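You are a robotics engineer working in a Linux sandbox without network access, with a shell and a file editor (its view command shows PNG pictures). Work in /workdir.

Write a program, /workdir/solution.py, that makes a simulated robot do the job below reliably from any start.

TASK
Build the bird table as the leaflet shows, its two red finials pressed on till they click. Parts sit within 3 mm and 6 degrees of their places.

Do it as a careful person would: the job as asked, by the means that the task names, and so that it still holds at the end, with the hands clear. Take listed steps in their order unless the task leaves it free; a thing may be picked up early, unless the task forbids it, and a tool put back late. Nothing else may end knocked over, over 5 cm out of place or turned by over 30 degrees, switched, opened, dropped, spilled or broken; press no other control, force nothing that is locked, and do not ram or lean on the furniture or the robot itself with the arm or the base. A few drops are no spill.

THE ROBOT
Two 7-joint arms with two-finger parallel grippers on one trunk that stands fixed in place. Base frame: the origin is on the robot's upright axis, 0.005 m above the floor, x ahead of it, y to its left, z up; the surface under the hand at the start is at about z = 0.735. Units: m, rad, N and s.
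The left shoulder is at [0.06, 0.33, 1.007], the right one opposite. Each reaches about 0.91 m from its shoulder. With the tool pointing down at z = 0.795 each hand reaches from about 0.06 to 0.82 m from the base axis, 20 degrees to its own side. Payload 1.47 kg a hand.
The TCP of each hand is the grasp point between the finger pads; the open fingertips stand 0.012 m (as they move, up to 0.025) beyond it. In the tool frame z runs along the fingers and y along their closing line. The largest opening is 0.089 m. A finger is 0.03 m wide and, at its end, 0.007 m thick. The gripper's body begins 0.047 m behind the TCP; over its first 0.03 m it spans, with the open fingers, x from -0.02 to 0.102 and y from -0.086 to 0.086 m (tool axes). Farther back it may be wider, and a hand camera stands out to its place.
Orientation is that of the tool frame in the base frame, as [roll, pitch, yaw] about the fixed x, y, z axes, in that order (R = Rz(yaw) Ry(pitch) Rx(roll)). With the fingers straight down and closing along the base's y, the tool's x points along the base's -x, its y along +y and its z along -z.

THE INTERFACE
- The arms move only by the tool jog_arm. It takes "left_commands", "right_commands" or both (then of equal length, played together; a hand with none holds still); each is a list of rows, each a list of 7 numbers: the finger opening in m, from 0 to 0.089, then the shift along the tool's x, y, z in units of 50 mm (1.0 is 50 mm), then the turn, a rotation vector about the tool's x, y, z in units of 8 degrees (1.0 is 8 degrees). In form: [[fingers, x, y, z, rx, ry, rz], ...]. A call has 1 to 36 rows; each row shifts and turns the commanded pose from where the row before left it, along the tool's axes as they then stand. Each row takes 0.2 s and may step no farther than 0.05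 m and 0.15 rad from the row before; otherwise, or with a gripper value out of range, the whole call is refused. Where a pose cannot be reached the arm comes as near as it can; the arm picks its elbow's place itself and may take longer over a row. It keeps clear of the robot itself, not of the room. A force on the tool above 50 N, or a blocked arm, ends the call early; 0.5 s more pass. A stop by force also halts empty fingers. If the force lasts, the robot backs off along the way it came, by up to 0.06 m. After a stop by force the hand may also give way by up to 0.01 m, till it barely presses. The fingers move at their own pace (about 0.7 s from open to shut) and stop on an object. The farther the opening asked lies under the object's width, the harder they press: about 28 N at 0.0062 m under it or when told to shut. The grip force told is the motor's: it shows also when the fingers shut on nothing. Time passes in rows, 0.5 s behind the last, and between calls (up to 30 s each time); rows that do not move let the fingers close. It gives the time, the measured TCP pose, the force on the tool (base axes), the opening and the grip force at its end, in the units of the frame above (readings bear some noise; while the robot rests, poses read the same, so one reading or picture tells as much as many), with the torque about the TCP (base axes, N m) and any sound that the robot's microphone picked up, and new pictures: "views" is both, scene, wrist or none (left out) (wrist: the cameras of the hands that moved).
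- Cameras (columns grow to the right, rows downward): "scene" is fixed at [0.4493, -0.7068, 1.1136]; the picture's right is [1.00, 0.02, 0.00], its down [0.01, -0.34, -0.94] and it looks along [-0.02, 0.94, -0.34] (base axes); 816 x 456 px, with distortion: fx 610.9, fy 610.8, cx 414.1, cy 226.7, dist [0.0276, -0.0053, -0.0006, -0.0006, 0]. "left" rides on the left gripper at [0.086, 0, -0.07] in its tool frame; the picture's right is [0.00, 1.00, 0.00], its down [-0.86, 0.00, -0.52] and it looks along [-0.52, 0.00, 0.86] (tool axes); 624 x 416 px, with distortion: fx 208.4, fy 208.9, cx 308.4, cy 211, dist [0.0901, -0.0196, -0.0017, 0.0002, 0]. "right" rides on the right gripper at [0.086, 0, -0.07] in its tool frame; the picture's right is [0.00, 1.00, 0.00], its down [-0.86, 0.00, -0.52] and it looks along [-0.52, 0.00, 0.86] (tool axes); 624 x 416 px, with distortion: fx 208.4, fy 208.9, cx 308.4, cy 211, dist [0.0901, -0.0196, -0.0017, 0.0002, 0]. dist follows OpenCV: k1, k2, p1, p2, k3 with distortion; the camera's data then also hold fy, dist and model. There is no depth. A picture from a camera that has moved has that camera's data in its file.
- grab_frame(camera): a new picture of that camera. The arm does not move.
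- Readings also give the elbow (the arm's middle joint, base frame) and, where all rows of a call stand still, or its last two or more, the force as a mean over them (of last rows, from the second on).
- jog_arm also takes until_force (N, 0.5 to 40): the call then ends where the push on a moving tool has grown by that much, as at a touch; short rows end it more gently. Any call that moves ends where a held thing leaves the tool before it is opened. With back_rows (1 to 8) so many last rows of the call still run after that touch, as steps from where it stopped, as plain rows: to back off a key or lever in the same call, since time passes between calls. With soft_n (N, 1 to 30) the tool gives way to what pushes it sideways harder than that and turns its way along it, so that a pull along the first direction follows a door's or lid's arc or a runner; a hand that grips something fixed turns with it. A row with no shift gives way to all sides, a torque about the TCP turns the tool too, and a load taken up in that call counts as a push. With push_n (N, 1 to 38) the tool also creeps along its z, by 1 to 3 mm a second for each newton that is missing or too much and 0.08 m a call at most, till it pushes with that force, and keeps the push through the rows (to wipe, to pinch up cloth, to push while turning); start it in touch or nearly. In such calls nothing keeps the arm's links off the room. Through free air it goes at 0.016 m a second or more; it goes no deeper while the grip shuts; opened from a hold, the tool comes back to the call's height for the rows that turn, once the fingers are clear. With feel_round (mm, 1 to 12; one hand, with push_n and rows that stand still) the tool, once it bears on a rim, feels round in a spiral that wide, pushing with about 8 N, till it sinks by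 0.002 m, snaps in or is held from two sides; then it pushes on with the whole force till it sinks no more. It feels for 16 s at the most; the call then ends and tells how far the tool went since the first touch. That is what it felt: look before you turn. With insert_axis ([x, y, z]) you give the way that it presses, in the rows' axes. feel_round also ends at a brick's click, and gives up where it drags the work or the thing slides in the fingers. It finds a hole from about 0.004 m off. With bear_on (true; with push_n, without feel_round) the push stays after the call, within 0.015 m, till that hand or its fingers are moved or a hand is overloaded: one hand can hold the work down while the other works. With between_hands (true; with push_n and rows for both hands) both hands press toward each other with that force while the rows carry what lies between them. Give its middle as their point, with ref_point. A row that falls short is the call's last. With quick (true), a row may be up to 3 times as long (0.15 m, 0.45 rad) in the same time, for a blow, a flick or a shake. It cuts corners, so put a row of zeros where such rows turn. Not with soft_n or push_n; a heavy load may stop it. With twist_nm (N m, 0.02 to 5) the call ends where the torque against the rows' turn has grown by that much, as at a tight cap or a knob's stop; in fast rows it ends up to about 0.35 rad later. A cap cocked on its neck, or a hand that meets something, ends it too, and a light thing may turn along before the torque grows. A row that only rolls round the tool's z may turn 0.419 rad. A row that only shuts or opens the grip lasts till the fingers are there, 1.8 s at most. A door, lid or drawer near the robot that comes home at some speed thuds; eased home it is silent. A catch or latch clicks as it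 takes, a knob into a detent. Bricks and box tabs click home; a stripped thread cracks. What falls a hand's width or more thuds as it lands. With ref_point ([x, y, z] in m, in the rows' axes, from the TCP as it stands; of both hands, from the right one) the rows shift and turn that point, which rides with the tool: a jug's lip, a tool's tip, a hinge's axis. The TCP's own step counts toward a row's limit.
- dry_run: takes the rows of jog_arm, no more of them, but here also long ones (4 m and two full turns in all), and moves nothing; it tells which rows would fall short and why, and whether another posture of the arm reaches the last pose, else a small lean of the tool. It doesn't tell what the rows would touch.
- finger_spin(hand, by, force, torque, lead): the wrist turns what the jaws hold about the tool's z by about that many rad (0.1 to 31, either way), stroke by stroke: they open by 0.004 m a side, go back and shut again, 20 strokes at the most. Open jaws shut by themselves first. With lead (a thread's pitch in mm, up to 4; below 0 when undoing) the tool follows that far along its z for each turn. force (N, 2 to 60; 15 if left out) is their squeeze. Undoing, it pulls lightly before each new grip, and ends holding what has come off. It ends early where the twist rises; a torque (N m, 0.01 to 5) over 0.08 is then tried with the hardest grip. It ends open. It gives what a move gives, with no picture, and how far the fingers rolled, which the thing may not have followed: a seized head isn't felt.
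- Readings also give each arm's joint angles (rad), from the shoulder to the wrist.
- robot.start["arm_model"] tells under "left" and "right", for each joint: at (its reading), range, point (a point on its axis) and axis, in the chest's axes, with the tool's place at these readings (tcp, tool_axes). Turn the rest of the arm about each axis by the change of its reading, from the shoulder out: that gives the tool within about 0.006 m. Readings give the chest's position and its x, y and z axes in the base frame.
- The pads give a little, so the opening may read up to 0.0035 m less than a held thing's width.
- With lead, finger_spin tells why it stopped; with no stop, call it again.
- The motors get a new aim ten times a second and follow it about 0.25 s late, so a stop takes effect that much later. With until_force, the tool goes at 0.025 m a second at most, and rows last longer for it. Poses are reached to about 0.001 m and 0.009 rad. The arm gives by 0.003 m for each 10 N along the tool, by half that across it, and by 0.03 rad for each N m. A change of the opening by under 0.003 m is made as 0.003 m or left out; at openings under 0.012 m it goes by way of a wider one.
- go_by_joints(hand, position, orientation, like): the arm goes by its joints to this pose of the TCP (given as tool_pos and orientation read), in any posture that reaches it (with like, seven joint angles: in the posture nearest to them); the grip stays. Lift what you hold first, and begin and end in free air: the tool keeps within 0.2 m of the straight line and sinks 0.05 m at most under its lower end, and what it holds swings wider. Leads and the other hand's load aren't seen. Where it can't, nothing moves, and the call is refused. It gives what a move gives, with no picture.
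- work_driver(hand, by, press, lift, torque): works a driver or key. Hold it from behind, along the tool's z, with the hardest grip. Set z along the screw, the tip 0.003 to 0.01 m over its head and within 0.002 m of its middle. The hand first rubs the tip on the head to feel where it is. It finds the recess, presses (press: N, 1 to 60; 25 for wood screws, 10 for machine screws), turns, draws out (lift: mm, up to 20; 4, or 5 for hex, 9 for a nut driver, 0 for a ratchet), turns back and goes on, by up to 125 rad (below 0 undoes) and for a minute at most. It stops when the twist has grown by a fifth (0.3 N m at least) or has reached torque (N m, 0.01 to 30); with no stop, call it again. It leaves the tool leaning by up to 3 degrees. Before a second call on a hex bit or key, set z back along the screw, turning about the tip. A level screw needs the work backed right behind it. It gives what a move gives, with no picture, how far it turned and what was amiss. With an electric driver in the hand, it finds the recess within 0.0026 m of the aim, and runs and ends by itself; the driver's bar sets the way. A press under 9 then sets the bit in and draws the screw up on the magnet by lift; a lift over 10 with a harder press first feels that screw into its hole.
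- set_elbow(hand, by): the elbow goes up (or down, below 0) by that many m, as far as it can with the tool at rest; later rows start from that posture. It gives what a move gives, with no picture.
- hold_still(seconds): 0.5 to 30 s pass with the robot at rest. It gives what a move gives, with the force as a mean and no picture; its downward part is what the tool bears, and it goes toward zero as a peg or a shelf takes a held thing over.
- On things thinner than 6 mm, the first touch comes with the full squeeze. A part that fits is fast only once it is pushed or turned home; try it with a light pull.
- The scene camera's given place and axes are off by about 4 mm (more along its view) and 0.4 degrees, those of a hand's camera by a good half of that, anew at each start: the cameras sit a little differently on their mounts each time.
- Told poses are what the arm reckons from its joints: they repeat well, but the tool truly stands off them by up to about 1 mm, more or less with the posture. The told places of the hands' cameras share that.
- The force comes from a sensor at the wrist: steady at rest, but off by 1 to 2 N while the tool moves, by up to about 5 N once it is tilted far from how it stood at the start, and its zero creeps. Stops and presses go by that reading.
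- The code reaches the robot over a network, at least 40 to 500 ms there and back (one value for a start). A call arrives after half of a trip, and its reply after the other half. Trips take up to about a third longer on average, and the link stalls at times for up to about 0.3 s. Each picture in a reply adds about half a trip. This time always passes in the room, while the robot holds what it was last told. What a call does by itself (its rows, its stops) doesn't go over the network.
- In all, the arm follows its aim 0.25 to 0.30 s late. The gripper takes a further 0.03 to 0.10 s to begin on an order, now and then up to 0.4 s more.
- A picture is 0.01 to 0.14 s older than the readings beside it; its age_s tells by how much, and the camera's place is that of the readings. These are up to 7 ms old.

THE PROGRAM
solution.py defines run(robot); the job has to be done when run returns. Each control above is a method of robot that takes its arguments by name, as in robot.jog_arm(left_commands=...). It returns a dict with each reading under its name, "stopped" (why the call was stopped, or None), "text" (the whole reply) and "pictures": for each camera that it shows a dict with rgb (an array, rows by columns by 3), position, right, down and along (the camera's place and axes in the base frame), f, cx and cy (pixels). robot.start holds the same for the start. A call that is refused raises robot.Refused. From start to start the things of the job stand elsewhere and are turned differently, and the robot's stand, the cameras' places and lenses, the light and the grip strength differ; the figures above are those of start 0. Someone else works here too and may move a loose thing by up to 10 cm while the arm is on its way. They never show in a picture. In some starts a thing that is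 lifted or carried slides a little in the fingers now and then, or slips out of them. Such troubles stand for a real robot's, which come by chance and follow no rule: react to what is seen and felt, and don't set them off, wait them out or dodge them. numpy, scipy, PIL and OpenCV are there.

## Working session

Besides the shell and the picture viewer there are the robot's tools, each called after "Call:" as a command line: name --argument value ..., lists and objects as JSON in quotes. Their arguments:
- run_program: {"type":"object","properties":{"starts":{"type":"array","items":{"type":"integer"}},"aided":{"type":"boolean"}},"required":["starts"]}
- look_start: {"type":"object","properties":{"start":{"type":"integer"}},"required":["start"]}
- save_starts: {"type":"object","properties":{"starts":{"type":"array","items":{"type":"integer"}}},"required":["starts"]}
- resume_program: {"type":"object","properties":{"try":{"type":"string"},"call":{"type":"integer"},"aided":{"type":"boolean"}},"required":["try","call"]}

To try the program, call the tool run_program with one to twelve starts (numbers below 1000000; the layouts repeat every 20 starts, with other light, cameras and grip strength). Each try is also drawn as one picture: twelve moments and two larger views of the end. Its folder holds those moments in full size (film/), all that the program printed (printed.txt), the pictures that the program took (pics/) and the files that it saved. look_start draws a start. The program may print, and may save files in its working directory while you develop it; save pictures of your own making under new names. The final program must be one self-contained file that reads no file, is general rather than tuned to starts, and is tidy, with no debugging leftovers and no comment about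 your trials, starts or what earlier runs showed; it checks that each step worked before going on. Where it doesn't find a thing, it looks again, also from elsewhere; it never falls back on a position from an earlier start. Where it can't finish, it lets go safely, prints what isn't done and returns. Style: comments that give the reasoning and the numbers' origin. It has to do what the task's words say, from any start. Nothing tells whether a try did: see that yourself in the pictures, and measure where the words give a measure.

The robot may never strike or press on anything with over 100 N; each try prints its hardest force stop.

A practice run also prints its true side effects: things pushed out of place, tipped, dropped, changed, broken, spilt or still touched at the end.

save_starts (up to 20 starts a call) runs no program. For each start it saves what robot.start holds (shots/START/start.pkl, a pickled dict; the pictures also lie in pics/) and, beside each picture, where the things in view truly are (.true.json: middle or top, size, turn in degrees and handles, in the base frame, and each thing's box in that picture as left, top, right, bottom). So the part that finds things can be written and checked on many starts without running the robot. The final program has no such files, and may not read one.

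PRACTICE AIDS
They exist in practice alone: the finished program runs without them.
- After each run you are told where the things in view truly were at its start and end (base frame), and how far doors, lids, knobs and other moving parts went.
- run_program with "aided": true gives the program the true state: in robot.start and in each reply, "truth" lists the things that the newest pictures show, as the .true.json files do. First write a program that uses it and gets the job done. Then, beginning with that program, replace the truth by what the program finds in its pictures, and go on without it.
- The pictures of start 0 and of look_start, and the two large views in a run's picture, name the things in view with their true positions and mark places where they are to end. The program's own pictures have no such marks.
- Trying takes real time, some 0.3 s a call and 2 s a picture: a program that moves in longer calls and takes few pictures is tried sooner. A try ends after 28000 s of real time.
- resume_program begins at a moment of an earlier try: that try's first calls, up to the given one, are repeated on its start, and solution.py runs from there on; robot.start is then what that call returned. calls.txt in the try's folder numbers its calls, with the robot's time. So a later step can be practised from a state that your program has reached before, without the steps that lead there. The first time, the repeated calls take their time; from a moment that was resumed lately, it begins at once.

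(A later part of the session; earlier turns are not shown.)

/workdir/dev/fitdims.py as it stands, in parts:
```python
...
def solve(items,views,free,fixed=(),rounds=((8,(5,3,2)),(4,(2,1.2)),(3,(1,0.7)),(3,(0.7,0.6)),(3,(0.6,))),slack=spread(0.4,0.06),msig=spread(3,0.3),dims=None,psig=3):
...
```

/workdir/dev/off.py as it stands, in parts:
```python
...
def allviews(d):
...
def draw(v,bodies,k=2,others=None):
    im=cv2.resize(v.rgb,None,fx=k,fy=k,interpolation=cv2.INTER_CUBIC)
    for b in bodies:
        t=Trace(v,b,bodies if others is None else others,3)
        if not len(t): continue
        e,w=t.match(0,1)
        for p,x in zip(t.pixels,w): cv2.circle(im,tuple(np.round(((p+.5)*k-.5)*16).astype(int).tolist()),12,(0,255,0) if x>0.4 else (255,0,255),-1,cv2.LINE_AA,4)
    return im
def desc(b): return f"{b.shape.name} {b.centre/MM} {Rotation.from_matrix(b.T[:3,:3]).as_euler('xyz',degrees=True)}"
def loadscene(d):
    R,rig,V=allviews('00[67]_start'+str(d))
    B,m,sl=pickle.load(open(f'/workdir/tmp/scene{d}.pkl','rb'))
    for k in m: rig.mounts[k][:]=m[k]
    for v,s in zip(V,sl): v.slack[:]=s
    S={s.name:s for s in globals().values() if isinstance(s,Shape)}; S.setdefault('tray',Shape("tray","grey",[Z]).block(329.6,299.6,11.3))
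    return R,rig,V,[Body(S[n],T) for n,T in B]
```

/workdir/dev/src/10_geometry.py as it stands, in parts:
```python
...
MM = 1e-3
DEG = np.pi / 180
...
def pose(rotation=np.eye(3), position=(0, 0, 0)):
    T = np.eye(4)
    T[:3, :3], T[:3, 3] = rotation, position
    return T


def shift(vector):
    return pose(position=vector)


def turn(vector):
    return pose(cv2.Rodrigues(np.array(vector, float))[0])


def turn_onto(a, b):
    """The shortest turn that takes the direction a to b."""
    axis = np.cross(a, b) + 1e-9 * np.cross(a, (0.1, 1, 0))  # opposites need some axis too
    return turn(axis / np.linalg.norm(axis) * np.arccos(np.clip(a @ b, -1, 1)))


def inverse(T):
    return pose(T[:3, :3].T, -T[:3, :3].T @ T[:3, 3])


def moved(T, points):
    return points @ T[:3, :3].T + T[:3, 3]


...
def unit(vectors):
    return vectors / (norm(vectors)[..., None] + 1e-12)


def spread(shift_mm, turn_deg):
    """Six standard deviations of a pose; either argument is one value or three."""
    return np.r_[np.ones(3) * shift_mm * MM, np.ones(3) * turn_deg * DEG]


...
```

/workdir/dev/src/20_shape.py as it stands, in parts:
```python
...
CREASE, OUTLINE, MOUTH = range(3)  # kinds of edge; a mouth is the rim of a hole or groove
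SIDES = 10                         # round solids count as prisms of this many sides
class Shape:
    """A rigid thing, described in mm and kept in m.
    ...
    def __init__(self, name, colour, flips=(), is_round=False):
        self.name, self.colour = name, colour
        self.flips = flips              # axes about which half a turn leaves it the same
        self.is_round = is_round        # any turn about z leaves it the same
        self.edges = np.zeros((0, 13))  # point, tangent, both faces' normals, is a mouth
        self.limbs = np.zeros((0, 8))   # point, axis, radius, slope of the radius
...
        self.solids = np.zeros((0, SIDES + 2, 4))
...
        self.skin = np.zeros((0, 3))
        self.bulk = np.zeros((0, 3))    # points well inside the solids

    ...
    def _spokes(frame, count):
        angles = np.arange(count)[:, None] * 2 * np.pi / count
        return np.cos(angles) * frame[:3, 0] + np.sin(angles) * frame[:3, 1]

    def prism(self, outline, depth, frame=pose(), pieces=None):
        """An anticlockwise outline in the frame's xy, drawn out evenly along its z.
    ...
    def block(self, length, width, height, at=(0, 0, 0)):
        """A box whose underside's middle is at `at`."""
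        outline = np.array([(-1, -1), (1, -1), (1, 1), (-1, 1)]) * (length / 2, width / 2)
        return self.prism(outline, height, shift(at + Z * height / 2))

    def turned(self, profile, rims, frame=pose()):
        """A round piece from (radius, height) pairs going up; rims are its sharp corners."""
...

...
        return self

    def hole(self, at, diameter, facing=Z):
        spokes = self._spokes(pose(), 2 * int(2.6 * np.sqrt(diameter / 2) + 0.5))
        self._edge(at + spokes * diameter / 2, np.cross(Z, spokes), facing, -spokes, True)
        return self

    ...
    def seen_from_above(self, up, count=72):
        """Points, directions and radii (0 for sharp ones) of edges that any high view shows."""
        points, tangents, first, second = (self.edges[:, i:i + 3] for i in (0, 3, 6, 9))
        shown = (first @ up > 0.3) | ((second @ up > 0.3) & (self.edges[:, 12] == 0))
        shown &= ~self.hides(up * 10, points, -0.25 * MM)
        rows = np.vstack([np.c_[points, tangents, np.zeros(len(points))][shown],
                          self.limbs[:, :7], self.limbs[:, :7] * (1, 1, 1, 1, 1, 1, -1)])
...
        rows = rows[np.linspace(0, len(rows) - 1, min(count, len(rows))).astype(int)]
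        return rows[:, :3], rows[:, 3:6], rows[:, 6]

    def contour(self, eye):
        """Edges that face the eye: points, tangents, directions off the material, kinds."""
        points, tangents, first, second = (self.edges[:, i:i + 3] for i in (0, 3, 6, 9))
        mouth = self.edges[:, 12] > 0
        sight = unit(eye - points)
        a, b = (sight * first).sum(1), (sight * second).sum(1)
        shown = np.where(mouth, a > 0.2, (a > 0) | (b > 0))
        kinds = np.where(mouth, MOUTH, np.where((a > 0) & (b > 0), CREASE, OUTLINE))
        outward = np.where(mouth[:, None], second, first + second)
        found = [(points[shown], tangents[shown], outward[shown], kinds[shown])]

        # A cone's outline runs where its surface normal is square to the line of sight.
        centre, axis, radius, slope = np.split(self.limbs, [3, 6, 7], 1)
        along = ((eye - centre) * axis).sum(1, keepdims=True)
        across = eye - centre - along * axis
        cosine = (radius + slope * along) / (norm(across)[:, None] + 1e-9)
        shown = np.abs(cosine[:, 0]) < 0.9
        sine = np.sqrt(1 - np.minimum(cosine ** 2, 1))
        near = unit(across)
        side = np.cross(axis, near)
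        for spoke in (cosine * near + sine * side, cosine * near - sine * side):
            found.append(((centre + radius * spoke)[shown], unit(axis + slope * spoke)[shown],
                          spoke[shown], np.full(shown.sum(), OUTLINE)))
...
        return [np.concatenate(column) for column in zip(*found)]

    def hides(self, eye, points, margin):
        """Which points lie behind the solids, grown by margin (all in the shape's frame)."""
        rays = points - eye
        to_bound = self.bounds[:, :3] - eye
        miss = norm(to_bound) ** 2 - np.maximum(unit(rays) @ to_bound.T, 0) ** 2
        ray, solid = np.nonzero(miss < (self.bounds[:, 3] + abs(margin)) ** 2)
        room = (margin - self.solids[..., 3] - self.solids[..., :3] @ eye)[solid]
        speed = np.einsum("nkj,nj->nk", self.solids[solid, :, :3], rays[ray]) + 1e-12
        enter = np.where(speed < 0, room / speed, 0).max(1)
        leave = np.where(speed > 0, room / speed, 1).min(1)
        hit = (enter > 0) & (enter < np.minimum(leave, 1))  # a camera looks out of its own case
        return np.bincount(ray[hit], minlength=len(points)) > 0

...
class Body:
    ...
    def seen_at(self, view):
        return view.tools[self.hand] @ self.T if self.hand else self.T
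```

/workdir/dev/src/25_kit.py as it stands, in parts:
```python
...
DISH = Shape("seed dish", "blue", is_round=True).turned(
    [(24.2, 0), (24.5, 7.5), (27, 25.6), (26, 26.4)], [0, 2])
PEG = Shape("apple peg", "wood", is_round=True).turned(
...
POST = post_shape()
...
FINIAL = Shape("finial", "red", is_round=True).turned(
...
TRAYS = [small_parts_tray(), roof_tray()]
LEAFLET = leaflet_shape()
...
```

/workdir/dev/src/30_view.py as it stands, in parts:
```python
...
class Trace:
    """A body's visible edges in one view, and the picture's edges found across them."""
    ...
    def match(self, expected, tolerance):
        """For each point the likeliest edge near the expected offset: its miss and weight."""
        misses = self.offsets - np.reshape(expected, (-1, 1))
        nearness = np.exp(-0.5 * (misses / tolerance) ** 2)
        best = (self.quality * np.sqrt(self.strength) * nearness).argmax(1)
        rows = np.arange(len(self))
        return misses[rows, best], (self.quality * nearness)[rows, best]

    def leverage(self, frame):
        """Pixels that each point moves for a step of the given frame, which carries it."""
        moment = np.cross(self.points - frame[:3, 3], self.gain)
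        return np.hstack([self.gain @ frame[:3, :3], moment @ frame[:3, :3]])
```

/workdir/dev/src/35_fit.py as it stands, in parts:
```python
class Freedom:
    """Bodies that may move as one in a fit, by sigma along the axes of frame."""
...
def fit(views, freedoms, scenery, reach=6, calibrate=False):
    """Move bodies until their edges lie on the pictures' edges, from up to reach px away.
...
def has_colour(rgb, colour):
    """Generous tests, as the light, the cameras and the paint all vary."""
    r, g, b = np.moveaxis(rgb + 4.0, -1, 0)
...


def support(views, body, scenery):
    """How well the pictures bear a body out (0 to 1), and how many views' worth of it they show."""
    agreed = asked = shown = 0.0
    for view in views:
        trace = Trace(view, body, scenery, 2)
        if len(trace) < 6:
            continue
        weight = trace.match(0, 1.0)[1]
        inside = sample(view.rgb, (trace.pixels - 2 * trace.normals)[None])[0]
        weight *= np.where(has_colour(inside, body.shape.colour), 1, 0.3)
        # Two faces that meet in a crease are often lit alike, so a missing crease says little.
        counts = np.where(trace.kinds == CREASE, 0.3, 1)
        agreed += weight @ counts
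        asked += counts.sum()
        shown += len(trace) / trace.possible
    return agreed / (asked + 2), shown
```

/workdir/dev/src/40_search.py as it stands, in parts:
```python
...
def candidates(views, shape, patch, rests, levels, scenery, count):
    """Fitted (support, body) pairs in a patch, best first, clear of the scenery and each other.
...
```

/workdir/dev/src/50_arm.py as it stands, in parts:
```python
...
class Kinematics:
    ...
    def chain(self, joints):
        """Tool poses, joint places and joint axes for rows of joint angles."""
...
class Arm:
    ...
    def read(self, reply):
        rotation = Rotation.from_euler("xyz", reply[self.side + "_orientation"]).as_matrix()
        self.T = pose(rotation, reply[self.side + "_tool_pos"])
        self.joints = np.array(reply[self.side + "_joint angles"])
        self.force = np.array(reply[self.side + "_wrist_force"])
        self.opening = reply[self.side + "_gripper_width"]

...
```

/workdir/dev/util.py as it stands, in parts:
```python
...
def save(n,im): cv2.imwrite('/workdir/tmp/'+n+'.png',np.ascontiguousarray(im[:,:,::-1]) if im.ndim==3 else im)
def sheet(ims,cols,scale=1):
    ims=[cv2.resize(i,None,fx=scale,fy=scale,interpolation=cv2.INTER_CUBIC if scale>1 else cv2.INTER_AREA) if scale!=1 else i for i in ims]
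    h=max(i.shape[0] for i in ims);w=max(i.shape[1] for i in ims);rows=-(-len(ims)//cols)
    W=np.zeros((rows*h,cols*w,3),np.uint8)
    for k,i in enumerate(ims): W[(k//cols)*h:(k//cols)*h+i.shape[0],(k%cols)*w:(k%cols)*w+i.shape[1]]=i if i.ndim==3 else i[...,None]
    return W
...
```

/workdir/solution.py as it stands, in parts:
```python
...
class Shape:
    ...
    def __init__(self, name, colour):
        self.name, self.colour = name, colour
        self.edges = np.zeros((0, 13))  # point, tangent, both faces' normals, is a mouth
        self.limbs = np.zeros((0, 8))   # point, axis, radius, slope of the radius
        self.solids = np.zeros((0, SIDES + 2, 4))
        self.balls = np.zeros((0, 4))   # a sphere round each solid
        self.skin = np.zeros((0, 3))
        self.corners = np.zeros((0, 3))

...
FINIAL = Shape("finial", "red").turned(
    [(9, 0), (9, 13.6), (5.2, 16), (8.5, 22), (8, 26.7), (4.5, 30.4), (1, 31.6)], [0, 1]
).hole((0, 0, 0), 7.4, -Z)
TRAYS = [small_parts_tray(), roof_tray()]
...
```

View /workdir/tmp/a.png

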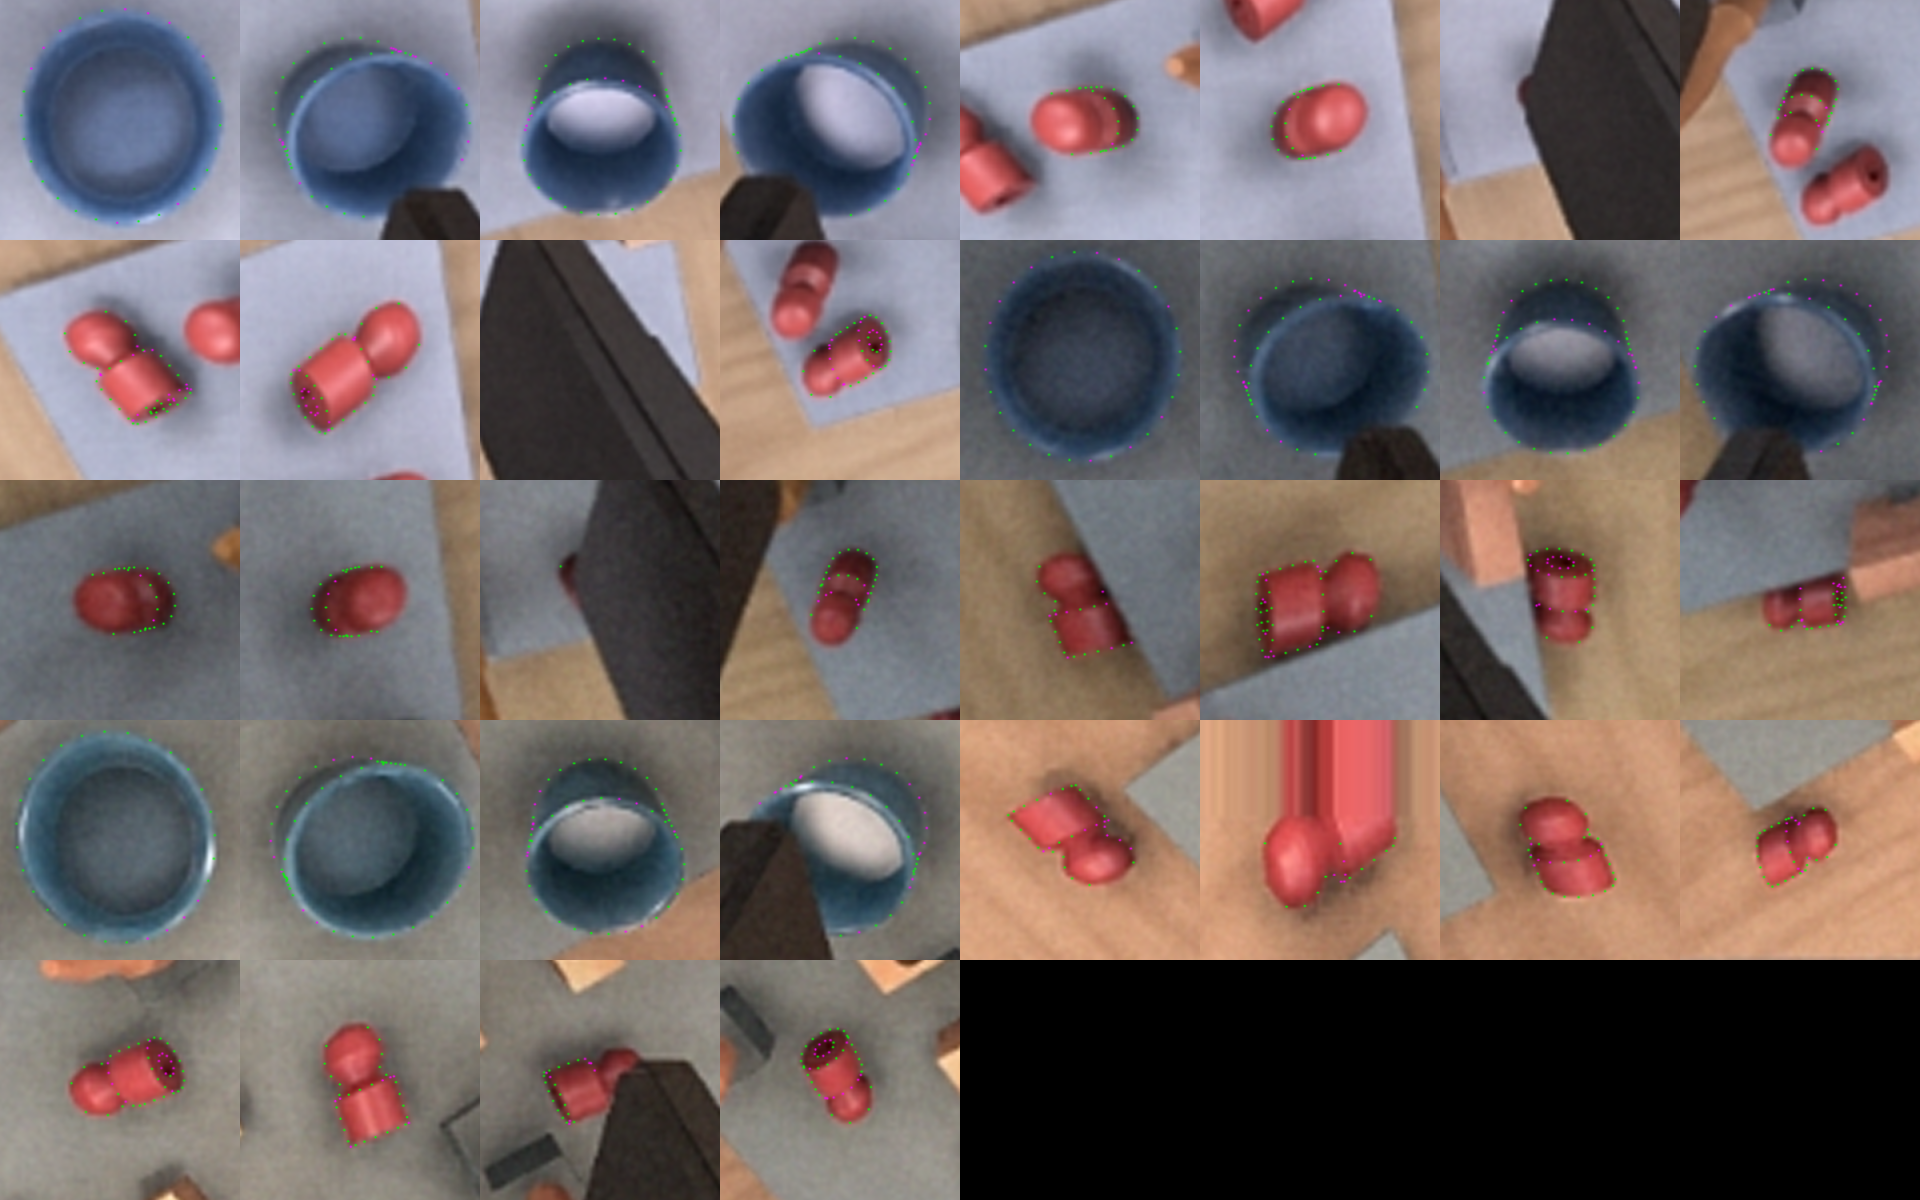

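```bash
cd /workdir/dev; python - <<'EOF'
p='src/20_shape.py'; s=open(p).read()
s=s.replace('''        self.solids = np.zeros((0, SIDES + 2, 4))
        self.balls = np.zeros((0, 4))   # a sphere round each solid
''','''        self.knobs = []                 # centres and radii of balls
        self.solids = np.zeros((0, SIDES + 2, 4))
        self.bounds = np.zeros((0, 4))  # a sphere round each solid
''').replace("self.balls","self.bounds").replace("to_ball","to_bound")
s=s.replace('''    def hole(self, at''','''    def knob(self, at, radius):
        """A ball. Its outline is always a circle, so its cones need no limbs."""
        angles, limbs = np.array([35, 72, 108, 140, 170]) * DEG, self.limbs
        self.turned(radius * np.c_[np.sin(angles), -np.cos(angles)], [], shift(at))
        self.limbs = limbs
        self.knobs.append((np.multiply(at, MM), radius * MM))
        return self

    def hole(self, at''')
s=s.replace('''        return [np.concatenate(column) for column in zip(*found)]
''','''        for centre, radius in self.knobs:
            sight = unit(eye - centre)
            spokes = self._spokes(turn_onto(Z, sight), 24)
            found.append((centre + radius * spokes, np.cross(sight, spokes), spokes,
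                          np.full(len(spokes), OUTLINE)))
        return [np.concatenate(column) for column in zip(*found)]
''')
s=s.replace('''        rows = rows[np.linspace(0, len(rows) - 1''','''        for centre, radius in self.knobs:
            ways = self._spokes(turn_onto(Z, up), 16)
            rows = np.vstack([rows, np.c_[np.tile(centre, (16, 1)), ways, np.full(16, radius)]])
        rows = rows[np.linspace(0, len(rows) - 1''')
open(p,'w').write(s)
p='src/25_kit.py'; s=open(p).read()
s=s.replace('''    [(9, 0), (9, 13.6), (5.2, 16), (8.5, 22), (8, 26.7), (4.5, 30.4), (1, 31.6)], [0, 1]
).hole((0, 0, 0), 7.4, -Z)''','''    [(9, 0), (9, 13.6), (5.2, 15.5)], [0, 1]).knob((0, 0, 23), 8.5).hole((0, 0, 0), 7, -Z)''')
open(p,'w').write(s)
p='src/35_fit.py'; s=open(p).read()
a=s.index('    if colour == "red":'); b=s.index('def support')
s=s[:a]+'''    return {"red": r > 1.55 * g,
            "blue": b > 1.12 * r,
            "green": (g > 1.04 * r) & (g > b),
            "white": (r < 1.45 * b) & (g > 100),
            "wood": (r > 1.03 * b) & (r > 0.98 * g),
            "grey": r < 1.4 * b}[colour]


'''+s[b:]
open(p,'w').write(s)
EOF
cat > dims.py <<'EOF'
# refit a shape's sizes on recorded scenes: groups = [(views, body, scenery)]
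from off import *
def refit(make,p0,groups,rounds=3,sig=1.0,sp=spread(3,5)):
    p=np.array(p0,float)
    for r in range(rounds):
        sh=make(*p); alt=[make(*(p+0.01*e)) for e in np.eye(len(p))]
        H=np.eye(len(p))/sig**2; g=H@(np.array(p0)-p); sup=[]
        for V,b,B in groups:
            b.shape=sh; fit(V,[Freedom([b],sp)],B,2); sup.append(support(V,b,B)[0])
            A=np.zeros((len(p)+6,)*2); A[-6:,-6:]=np.diag(sp**-2.); a=np.zeros(len(p)+6)
            for v in V:
                t=Trace(v,b,B,3)
                if not len(t): continue
                T=b.seen_at(v); eye=moved(inverse(T),v.T[:3,3]); cs=[s.contour(eye)[0] for s in alt]
                if any(len(c)!=len(t.keep) for c in cs): continue
                J=np.c_[np.array([((moved(T,c[t.keep])-t.points)*t.gain).sum(1)/0.01 for c in cs]).T,t.leverage(shift(moved(T,sh.centre)))]
                m,w=t.match(0,1.0); A+=(J.T*w)@J/.36; a+=(J.T*w)@m/.36
            K=A[:-6,-6:]@np.linalg.inv(A[-6:,-6:]); H+=A[:-6,:-6]-K@A[-6:,:-6]; g+=a[:-6]-K@a[-6:]
        p+=np.linalg.solve(H,g); print(p,'+-',np.sqrt(np.diag(np.linalg.inv(H))),'support',round(np.mean(sup),2),round(min(sup),2))
    return p
EOF
cat > t6.py <<'EOF'
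from dims import *
G={FINIAL:[],DISH:[],POST:[]}
for d in (23,28,31,32,26):
    R,rig,V,B=loadscene(d)
    for b in B:
        if b.shape in G: G[b.shape].append((V[5:10] if b.shape is not POST else V[12:17],b,B))
refit(lambda r,h,z,R,d:Shape("finial","red",is_round=True).turned([(r,0),(r,h),(5.2,h+1.5)],[0,1]).knob((0,0,z),R).hole((0,0,0),d,-Z),[9,13.6,23,8.5,7],G[FINIAL])
refit(lambda a,b,c,h:Shape("dish","blue",is_round=True).turned([(a,0),(b,7.5),(c,h),(c-1,h+.8)],[0,2]),[24.2,24.5,27,25.6],G[DISH])
def post(a,h,b,hb,c,hc,d,hd,e,he):
    lower=[(a,0),(a,h),(b,hb),(c,hc),(d,hd),(e,he)]; upper=[(r,90-z) for r,z in lower[::-1]]
    return Shape("post","wood",is_round=True).turned([(3.8,-14),(5,-12.5),(5,0)]+lower+upper+[(5,90),(5,114.5),(3.8,116)],[0,1,3,14,17])
refit(post,[10,15.5,7.8,19.5,9.7,23,7.5,28,9.5,41],G[POST])
EOF
python t6.py
```

```text
[ 8.82 12.88 22.87  8.36  9.96] +- [0.04 0.13 0.1  0.03 0.49] support 0.68 0.52
[ 8.79 12.79 22.92  8.31 12.46] +- [0.04 0.12 0.1  0.03 0.43] support 0.69 0.51
[ 8.78 12.76 22.93  8.3  14.77] +- [0.04 0.12 0.1  0.03 0.35] support 0.7 0.52
[23.86 24.12 26.91 24.04] +- [0.15 0.13 0.03 0.4 ] support 0.55 0.47
[23.44 23.96 26.88 24.26] +- [0.16 0.15 0.03 0.39] support 0.59 0.5
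[23.03 23.8  26.89 24.86] +- [0.18 0.15 0.04 0.41] support 0.59 0.51
[ 9.98 15.49  7.82 19.5   9.53 22.88  7.56 27.8   9.44 42.16] +- [0.01 0.89 0.47 0.71 0.48 0.76 0.14 0.85 0.04 0.37] support 0.62 0.53
[ 9.96 15.53  7.86 19.53  9.57 22.92  7.6  27.89  9.45 42.59] +- [0.01 0.89 0.46 0.71 0.45 0.77 0.12 0.87 0.04 0.39] support 0.63 0.54
[ 9.96 15.54  7.86 19.53  9.58 22.93  7.6  27.9   9.45 42.63] +- [0.01 0.89 0.45 0.71 0.44 0.77 0.12 0.87 0.05 0.48] support 0.63 0.53
```

```bash
cd /workdir/dev; cat > t7.py <<'EOF'
from off import *
R,rig,V=allviews('007_start27')
a=rig.arms[0]; k=a.kinematics
print(k.low,k.high); T,P,A=k.chain(np.array([[0,0.3,0,1.7,0,1.14,0]])); print(T[0]); print(np.c_[P[0]*1000,A[0]])
t=0
for n,kw,o in R[:30]:
    if isinstance(o,dict) and 'clock' in o: print(n,round(o['clock']-t,1),end='; '); t=o['clock']
print(); print(R[1][2]['text'][:1500])
for n,kw,o in R:
    if n=='go_by_joints': print(np.array(o[kw['hand']+'_joint angles'])-kw['like'])
EOF
python t7.py; ls /workdir/runs/005_start0/film | head -30
```

```text
[-2.93 -1.9  -2.93  0.07 -2.93 -1.54 -2.93] [2.93 1.94 2.93 3.04 2.93 2.99 2.93]
[[ 1.    0.    0.    0.62]
 [ 0.   -1.   -0.    0.33]
 [ 0.    0.   -1.    0.95]
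 [ 0.    0.    0.    1.  ]]
[[  60.    330.1  1007.      0.      0.     -1.  ]
 [  60.    330.1  1007.      0.      1.      0.  ]
 [ 146.58  330.09 1286.86   -0.3     0.     -0.96]
 [ 196.8   330.09 1271.41   -0.      1.      0.  ]
 [ 540.43  330.12 1199.37   -0.91   -0.      0.42]
 [ 540.43  330.12 1199.37   -0.      1.      0.  ]
 [ 616.59  330.13 1102.44   -0.     -0.      1.  ]]
start 0.0; go_by_joints 4.7; go_by_joints 6.3; go_by_joints 1.6; go_by_joints 1.7; go_by_joints 2.6; go_by_joints 3.1; go_by_joints 2.6; go_by_joints 3.7; jog_arm 1.5; jog_arm 1.8; jog_arm 4.7; jog_arm 2.0; go_by_joints 1.8; go_by_joints 2.7; go_by_joints 2.5; go_by_joints 3.1; go_by_joints 2.7; go_by_joints 3.1; 
clock: 4.7
left_tool_pos: [0.3301, 0.5501, 1.07]
left_orientation: [-3.138, -0.002, 1.571]
left_wrist_force: [-0.1, 0.2, -0.3]
left_moment: [-0.03, -0.04, 0.01]
left_gripper_width: 0.0887
left_finger_force: 0.1
left_joint angles: [-0.66, -0.442, -0.017, 2.171, -0.01, 1.414, 0.897]
left_elbow: [-0.0021, 0.2829, 1.294]
right_tool_pos: [0.5811, -0.2254, 0.9882]
right_orientation: [3.141, 0.0, 3.141]
right_wrist_force: [-0.1, 0.1, -0.2]
right_moment: [-0.01, -0.01, 0.0]
right_gripper_width: 0.0887
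right_finger_force: 0.2
right_joint angles: [-0.857, 0.501, 1.297, 1.717, -0.499, 1.311, -2.599]
right_elbow: [0.199, -0.413, 1.257]
chest position: [0.0, 0.0001, 1.007]
chest axes: [[1.0, 0.0, 0.0], [0.0, 1.0, 0.0], [0.0, 0.0, 1.0]]
[ 0.03  0.   -0.02 -0.   -0.01  0.    0.01]
[-0.03  0.    0.05 -0.   -0.02  0.    0.01]
[ 0.12  0.   -0.12 -0.    0.    0.    0.  ]
[-0.01 -0.    0.01  0.   -0.   -0.    0.  ]
[-0.06 -0.    0.06  0.   -0.    0.    0.  ]
[-0.13  0.    0.13 -0.   -0.02  0.    0.01]
[-0.05  0.    0.05  0.   -0.01 -0.    0.  ]
[ 0.03 -0.   -0.02  0.   -0.01 -0.    0.  ]
[ 0.01 -0.   -0.01  0.   -0.01  0.    0.  ]
[-0.06 -0.    0.06 -0.    0.    0.    0.  ]
[ 0.24 -0.   -0.25  0.01  0.01 -0.01 -0.  ]
[ 0.08 -0.   -0.08  0.   -0.01 -0.    0.01]
[ 0.02  0.   -0.02 -0.   -0.01 -0.    0.  ]
[ 0.04 -0.   -0.04  0.01 -0.01 -0.01  0.01]
[-0.01 -0.    0.01  0.    0.   -0.   -0.  ]
[-0.06  0.    0.07 -0.   -0.02  0.    0.02]
[ 0.   -0.   -0.01  0.    0.   -0.    0.  ]
00_0s.png
01_19s.png
02_36s.png
03_64s.png
04_88s.png
05_103s.png
06_126s.png
07_146s.png
08_181s.png
09_219s.png
10_253s.png
11_277s.png
```

```bash
cd /workdir/dev; python - <<'EOF'
p='src/25_kit.py'; s=open(p).read()
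s=s.replace('''    [(9, 0), (9, 13.6), (5.2, 15.5)], [0, 1]).knob((0, 0, 23), 8.5).hole((0, 0, 0), 7, -Z)''','''    [(8.9, 0), (8.9, 13.2), (5.2, 15)], [0, 1]).knob((0, 0, 23), 8.4)''')
s=s.replace("[(24.2, 0), (24.5, 7.5), (27, 25.6), (26, 26.4)]","[(23.5, 0), (24.2, 7.5), (26.9, 25.4), (26, 26.3)]")
open(p,'w').write(s)
EOF
cat > t8.py <<'EOF'
from dims import *
G=[];G2=[];ims=[]
for d in (21,24,27,28,31,32):
    R,rig,V,B=loadscene(d)
    wide=[V[i] for i in (0,1,2,3,4,10,11)]
    C=candidates(wide,LEAFLET,((0.6,-0.4),(1.15,0.7)),[pose()],[B[0].T[2,3]],B,2); b=C[0][1]; print(C[0][0],desc(b),b.T[:3,3]-B[0].T[:3,3]); G.append((V[:16],b,B))
    G2+=[(V[1:],t,B) for t in B[1:3]]
refit(lambda w,h,a:Shape("leaflet","white").prism([(-w,0),(w,0),(w,h),(-w,h)],3,turn(X*a*DEG)),[220,310,60],G,4,5,spread((5,5,5),(.01,.01,2)))
for V,b,B in G: ims+=[draw(V[0],[b],1,B),draw(V[3],[b],1,B)]; print(desc(b),b.T[:3,3]/MM-B[0].T[:3,3]/MM)
save('a',sheet(ims,3,0.8))
refit(lambda a,b,c:Shape("tray","grey").block(a,b,c),[329.6,299.6,11.3],G2,3,1)
print([round((b.T[2,3]-B[0].T[2,3])/MM,1) for V,b,B in G2])
EOF
python t8.py
```

```text
0.5400955516204493 leaflet [788.28 240.43 881.98] [ -1.15   1.38 -70.5 ] [0.22 0.05 0.  ]
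0.3724800337700957 leaflet [980.57 488.06 880.6 ] [   2.71    0.64 -103.04] [ 0.27  0.45 -0.  ]
0.14339124046506485 leaflet [712.46 392.23 877.01] [ -0.91  -0.5  -71.18] [0.1  0.28 0.  ]
0.1333171386473713 leaflet [710.32 477.31 867.4 ] [ -1.34   1.65 -98.35] [-0.02  0.44  0.  ]
0.5599725844067295 leaflet [885.31  80.78 882.62] [ -0.63  -0.98 -88.16] [ 0.21 -0.04  0.  ]
0.5483894266151847 leaflet [827.84 232.27 877.66] [ -0.56  -1.2  -82.52] [ 0.18 -0.04  0.  ]
[219.96 309.89  59.93] +- [0.09 0.2  0.05] support 0.38 0.11
[219.91 309.83  59.88] +- [0.09 0.2  0.05] support 0.38 0.11
[219.83 309.79  59.84] +- [0.09 0.2  0.05] support 0.38 0.11
[219.73 309.75  59.81] +- [0.09 0.2  0.05] support 0.38 0.11
leaflet [787.96 240.57 882.08] [ -1.14   1.38 -70.63] [221.63  47.05   1.48]
leaflet [979.65 488.54 881.1 ] [   2.71    0.64 -103.02] [270.18 445.7   -1.39]
leaflet [712.54 392.16 877.15] [ -0.91  -0.49 -71.06] [101.   276.59   2.31]
leaflet [710.11 476.3  867.61] [ -1.34   1.65 -98.44] [-23.89 438.27   4.62]
leaflet [884.4   80.37 883.53] [ -0.64  -0.97 -88.25] [206.83 -39.26   1.77]
leaflet [826.72 231.93 877.79] [ -0.56  -1.2  -82.35] [175.45 -38.49   2.99]
[329.67 299.53  11.14] +- [0.04 0.04 0.06] support 0.77 0.71
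[329.68 299.52  11.08] +- [0.04 0.04 0.06] support 0.76 0.71
[329.68 299.52  11.06] +- [0.04 0.04 0.06] support 0.76 0.71
[np.float64(-0.3), np.float64(-0.5), np.float64(-0.6), np.float64(0.7), np.float64(-0.2), np.float64(-0.4), np.float64(-0.3), np.float64(-0.3), np.float64(-0.4), np.float64(-0.1), np.float64(-0.6), np.float64(-0.2)]
```

View /workdir/tmp/a.png

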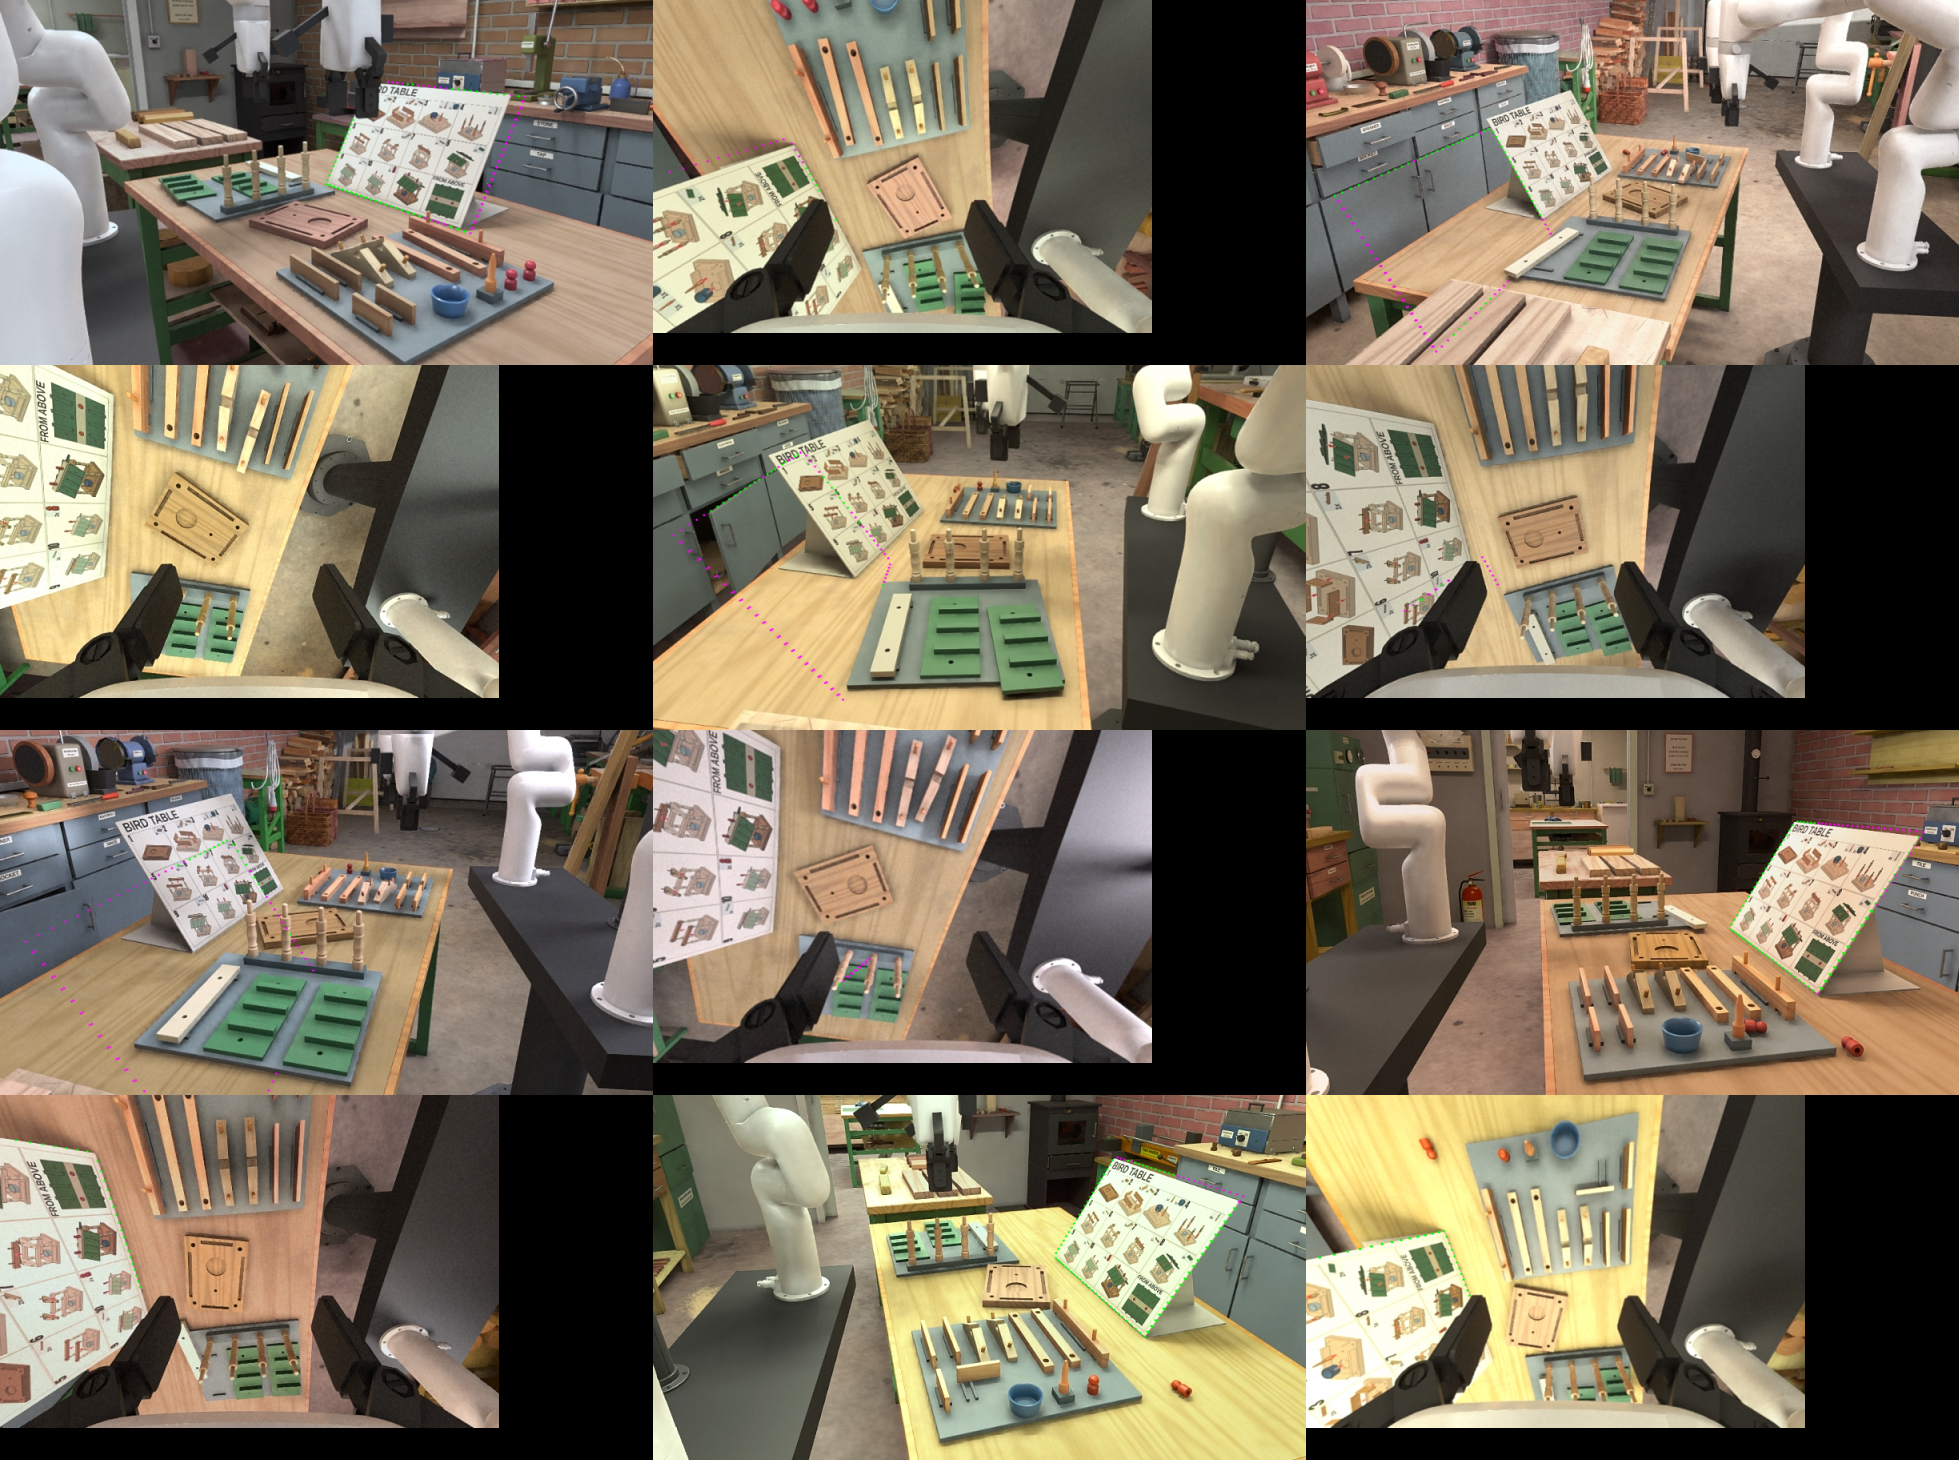

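```bash
cd /workdir/dev; cat > t8.py <<'EOF'
from dims import *
G=[];ims=[]
mk=lambda w,h,a:Shape("leaflet","white").prism([(-w,0),(w,0),(w,h),(-w,h)],3,turn(X*a*DEG))
for d in (21,24,27,28,31,32):
    R,rig,V,B=loadscene(d)
    wide=[V[i] for i in (0,1,2,3,4,10,11)]
    for w in (210,220):
        C=candidates(wide,mk(w,305,60),((0.6,-0.4),(1.15,0.7)),[pose()],[B[0].T[2,3]],B,6); b=C[0][1]; print(d,w,np.array([c[0] for c in C]),desc(b))
    ims.append(draw(V[0],[b],1,B))
save('a',sheet(ims,2,1))
EOF
python t8.py
```

```text
21 210 [0.83 0.57 0.33 0.26 0.2  0.13 0.11 0.1  0.09 0.08 0.07 0.07] leaflet [777.41 247.15 885.04] [  0.19   0.02 -72.15]
21 220 [0.6  0.6  0.55 0.31 0.22 0.19 0.18 0.16 0.11 0.1  0.09 0.08] leaflet [776.98 257.28 883.09] [ -1.02  -0.56 -72.66]
24 210 [0.78 0.48 0.28 0.24 0.23 0.19 0.11 0.07 0.06 0.05 0.04 0.02] leaflet [907.91 -13.96 882.01] [   0.57    0.15 -109.37]
24 220 [0.65 0.57 0.3  0.22 0.19 0.18 0.12 0.07 0.06 0.05 0.04 0.03] leaflet [915.24  -5.48 879.39] [  -0.8    -0.46 -109.94]
27 210 [0.54 0.44 0.22 0.15 0.15 0.15 0.13 0.1  0.1  0.08 0.08 0.07] leaflet [818.7   69.54 880.97] [ -0.5    0.5  -85.54]
27 220 [0.48 0.4  0.39 0.16 0.15 0.12 0.12 0.08 0.07 0.07 0.06 0.06] leaflet [824.6   48.43 880.6 ] [ -0.86   0.57 -86.94]
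28 210 [0.77 0.52 0.48 0.43 0.12 0.12 0.11 0.09 0.08 0.08 0.08] leaflet [880.84 -39.39 867.34] [   0.27    0.03 -107.61]
28 220 [0.71 0.61 0.49 0.48 0.12 0.12 0.12 0.11 0.1  0.09 0.08 0.07] leaflet [886.71 -30.92 864.06] [   0.14   -0.61 -108.46]
31 210 [0.71 0.67 0.42 0.3  0.26 0.19 0.14 0.14 0.13 0.1  0.09 0.06] leaflet [883.03  77.47 881.81] [ -0.79   0.12 -87.32]
31 220 [0.68 0.49 0.45 0.43 0.29 0.15 0.15 0.15 0.13 0.1  0.09 0.06] leaflet [883.28  80.11 881.62] [ -0.57  -0.74 -88.32]
32 210 [0.76 0.42 0.18 0.15 0.13 0.12 0.11 0.11 0.09 0.07 0.07 0.06] leaflet [823.18 221.58 879.52] [  0.06  -0.01 -81.18]
32 220 [0.62 0.59 0.45 0.42 0.16 0.14 0.12 0.12 0.12 0.11 0.09 0.09] leaflet [826.32 232.01 874.68] [ -0.22  -1.2  -82.51]
```

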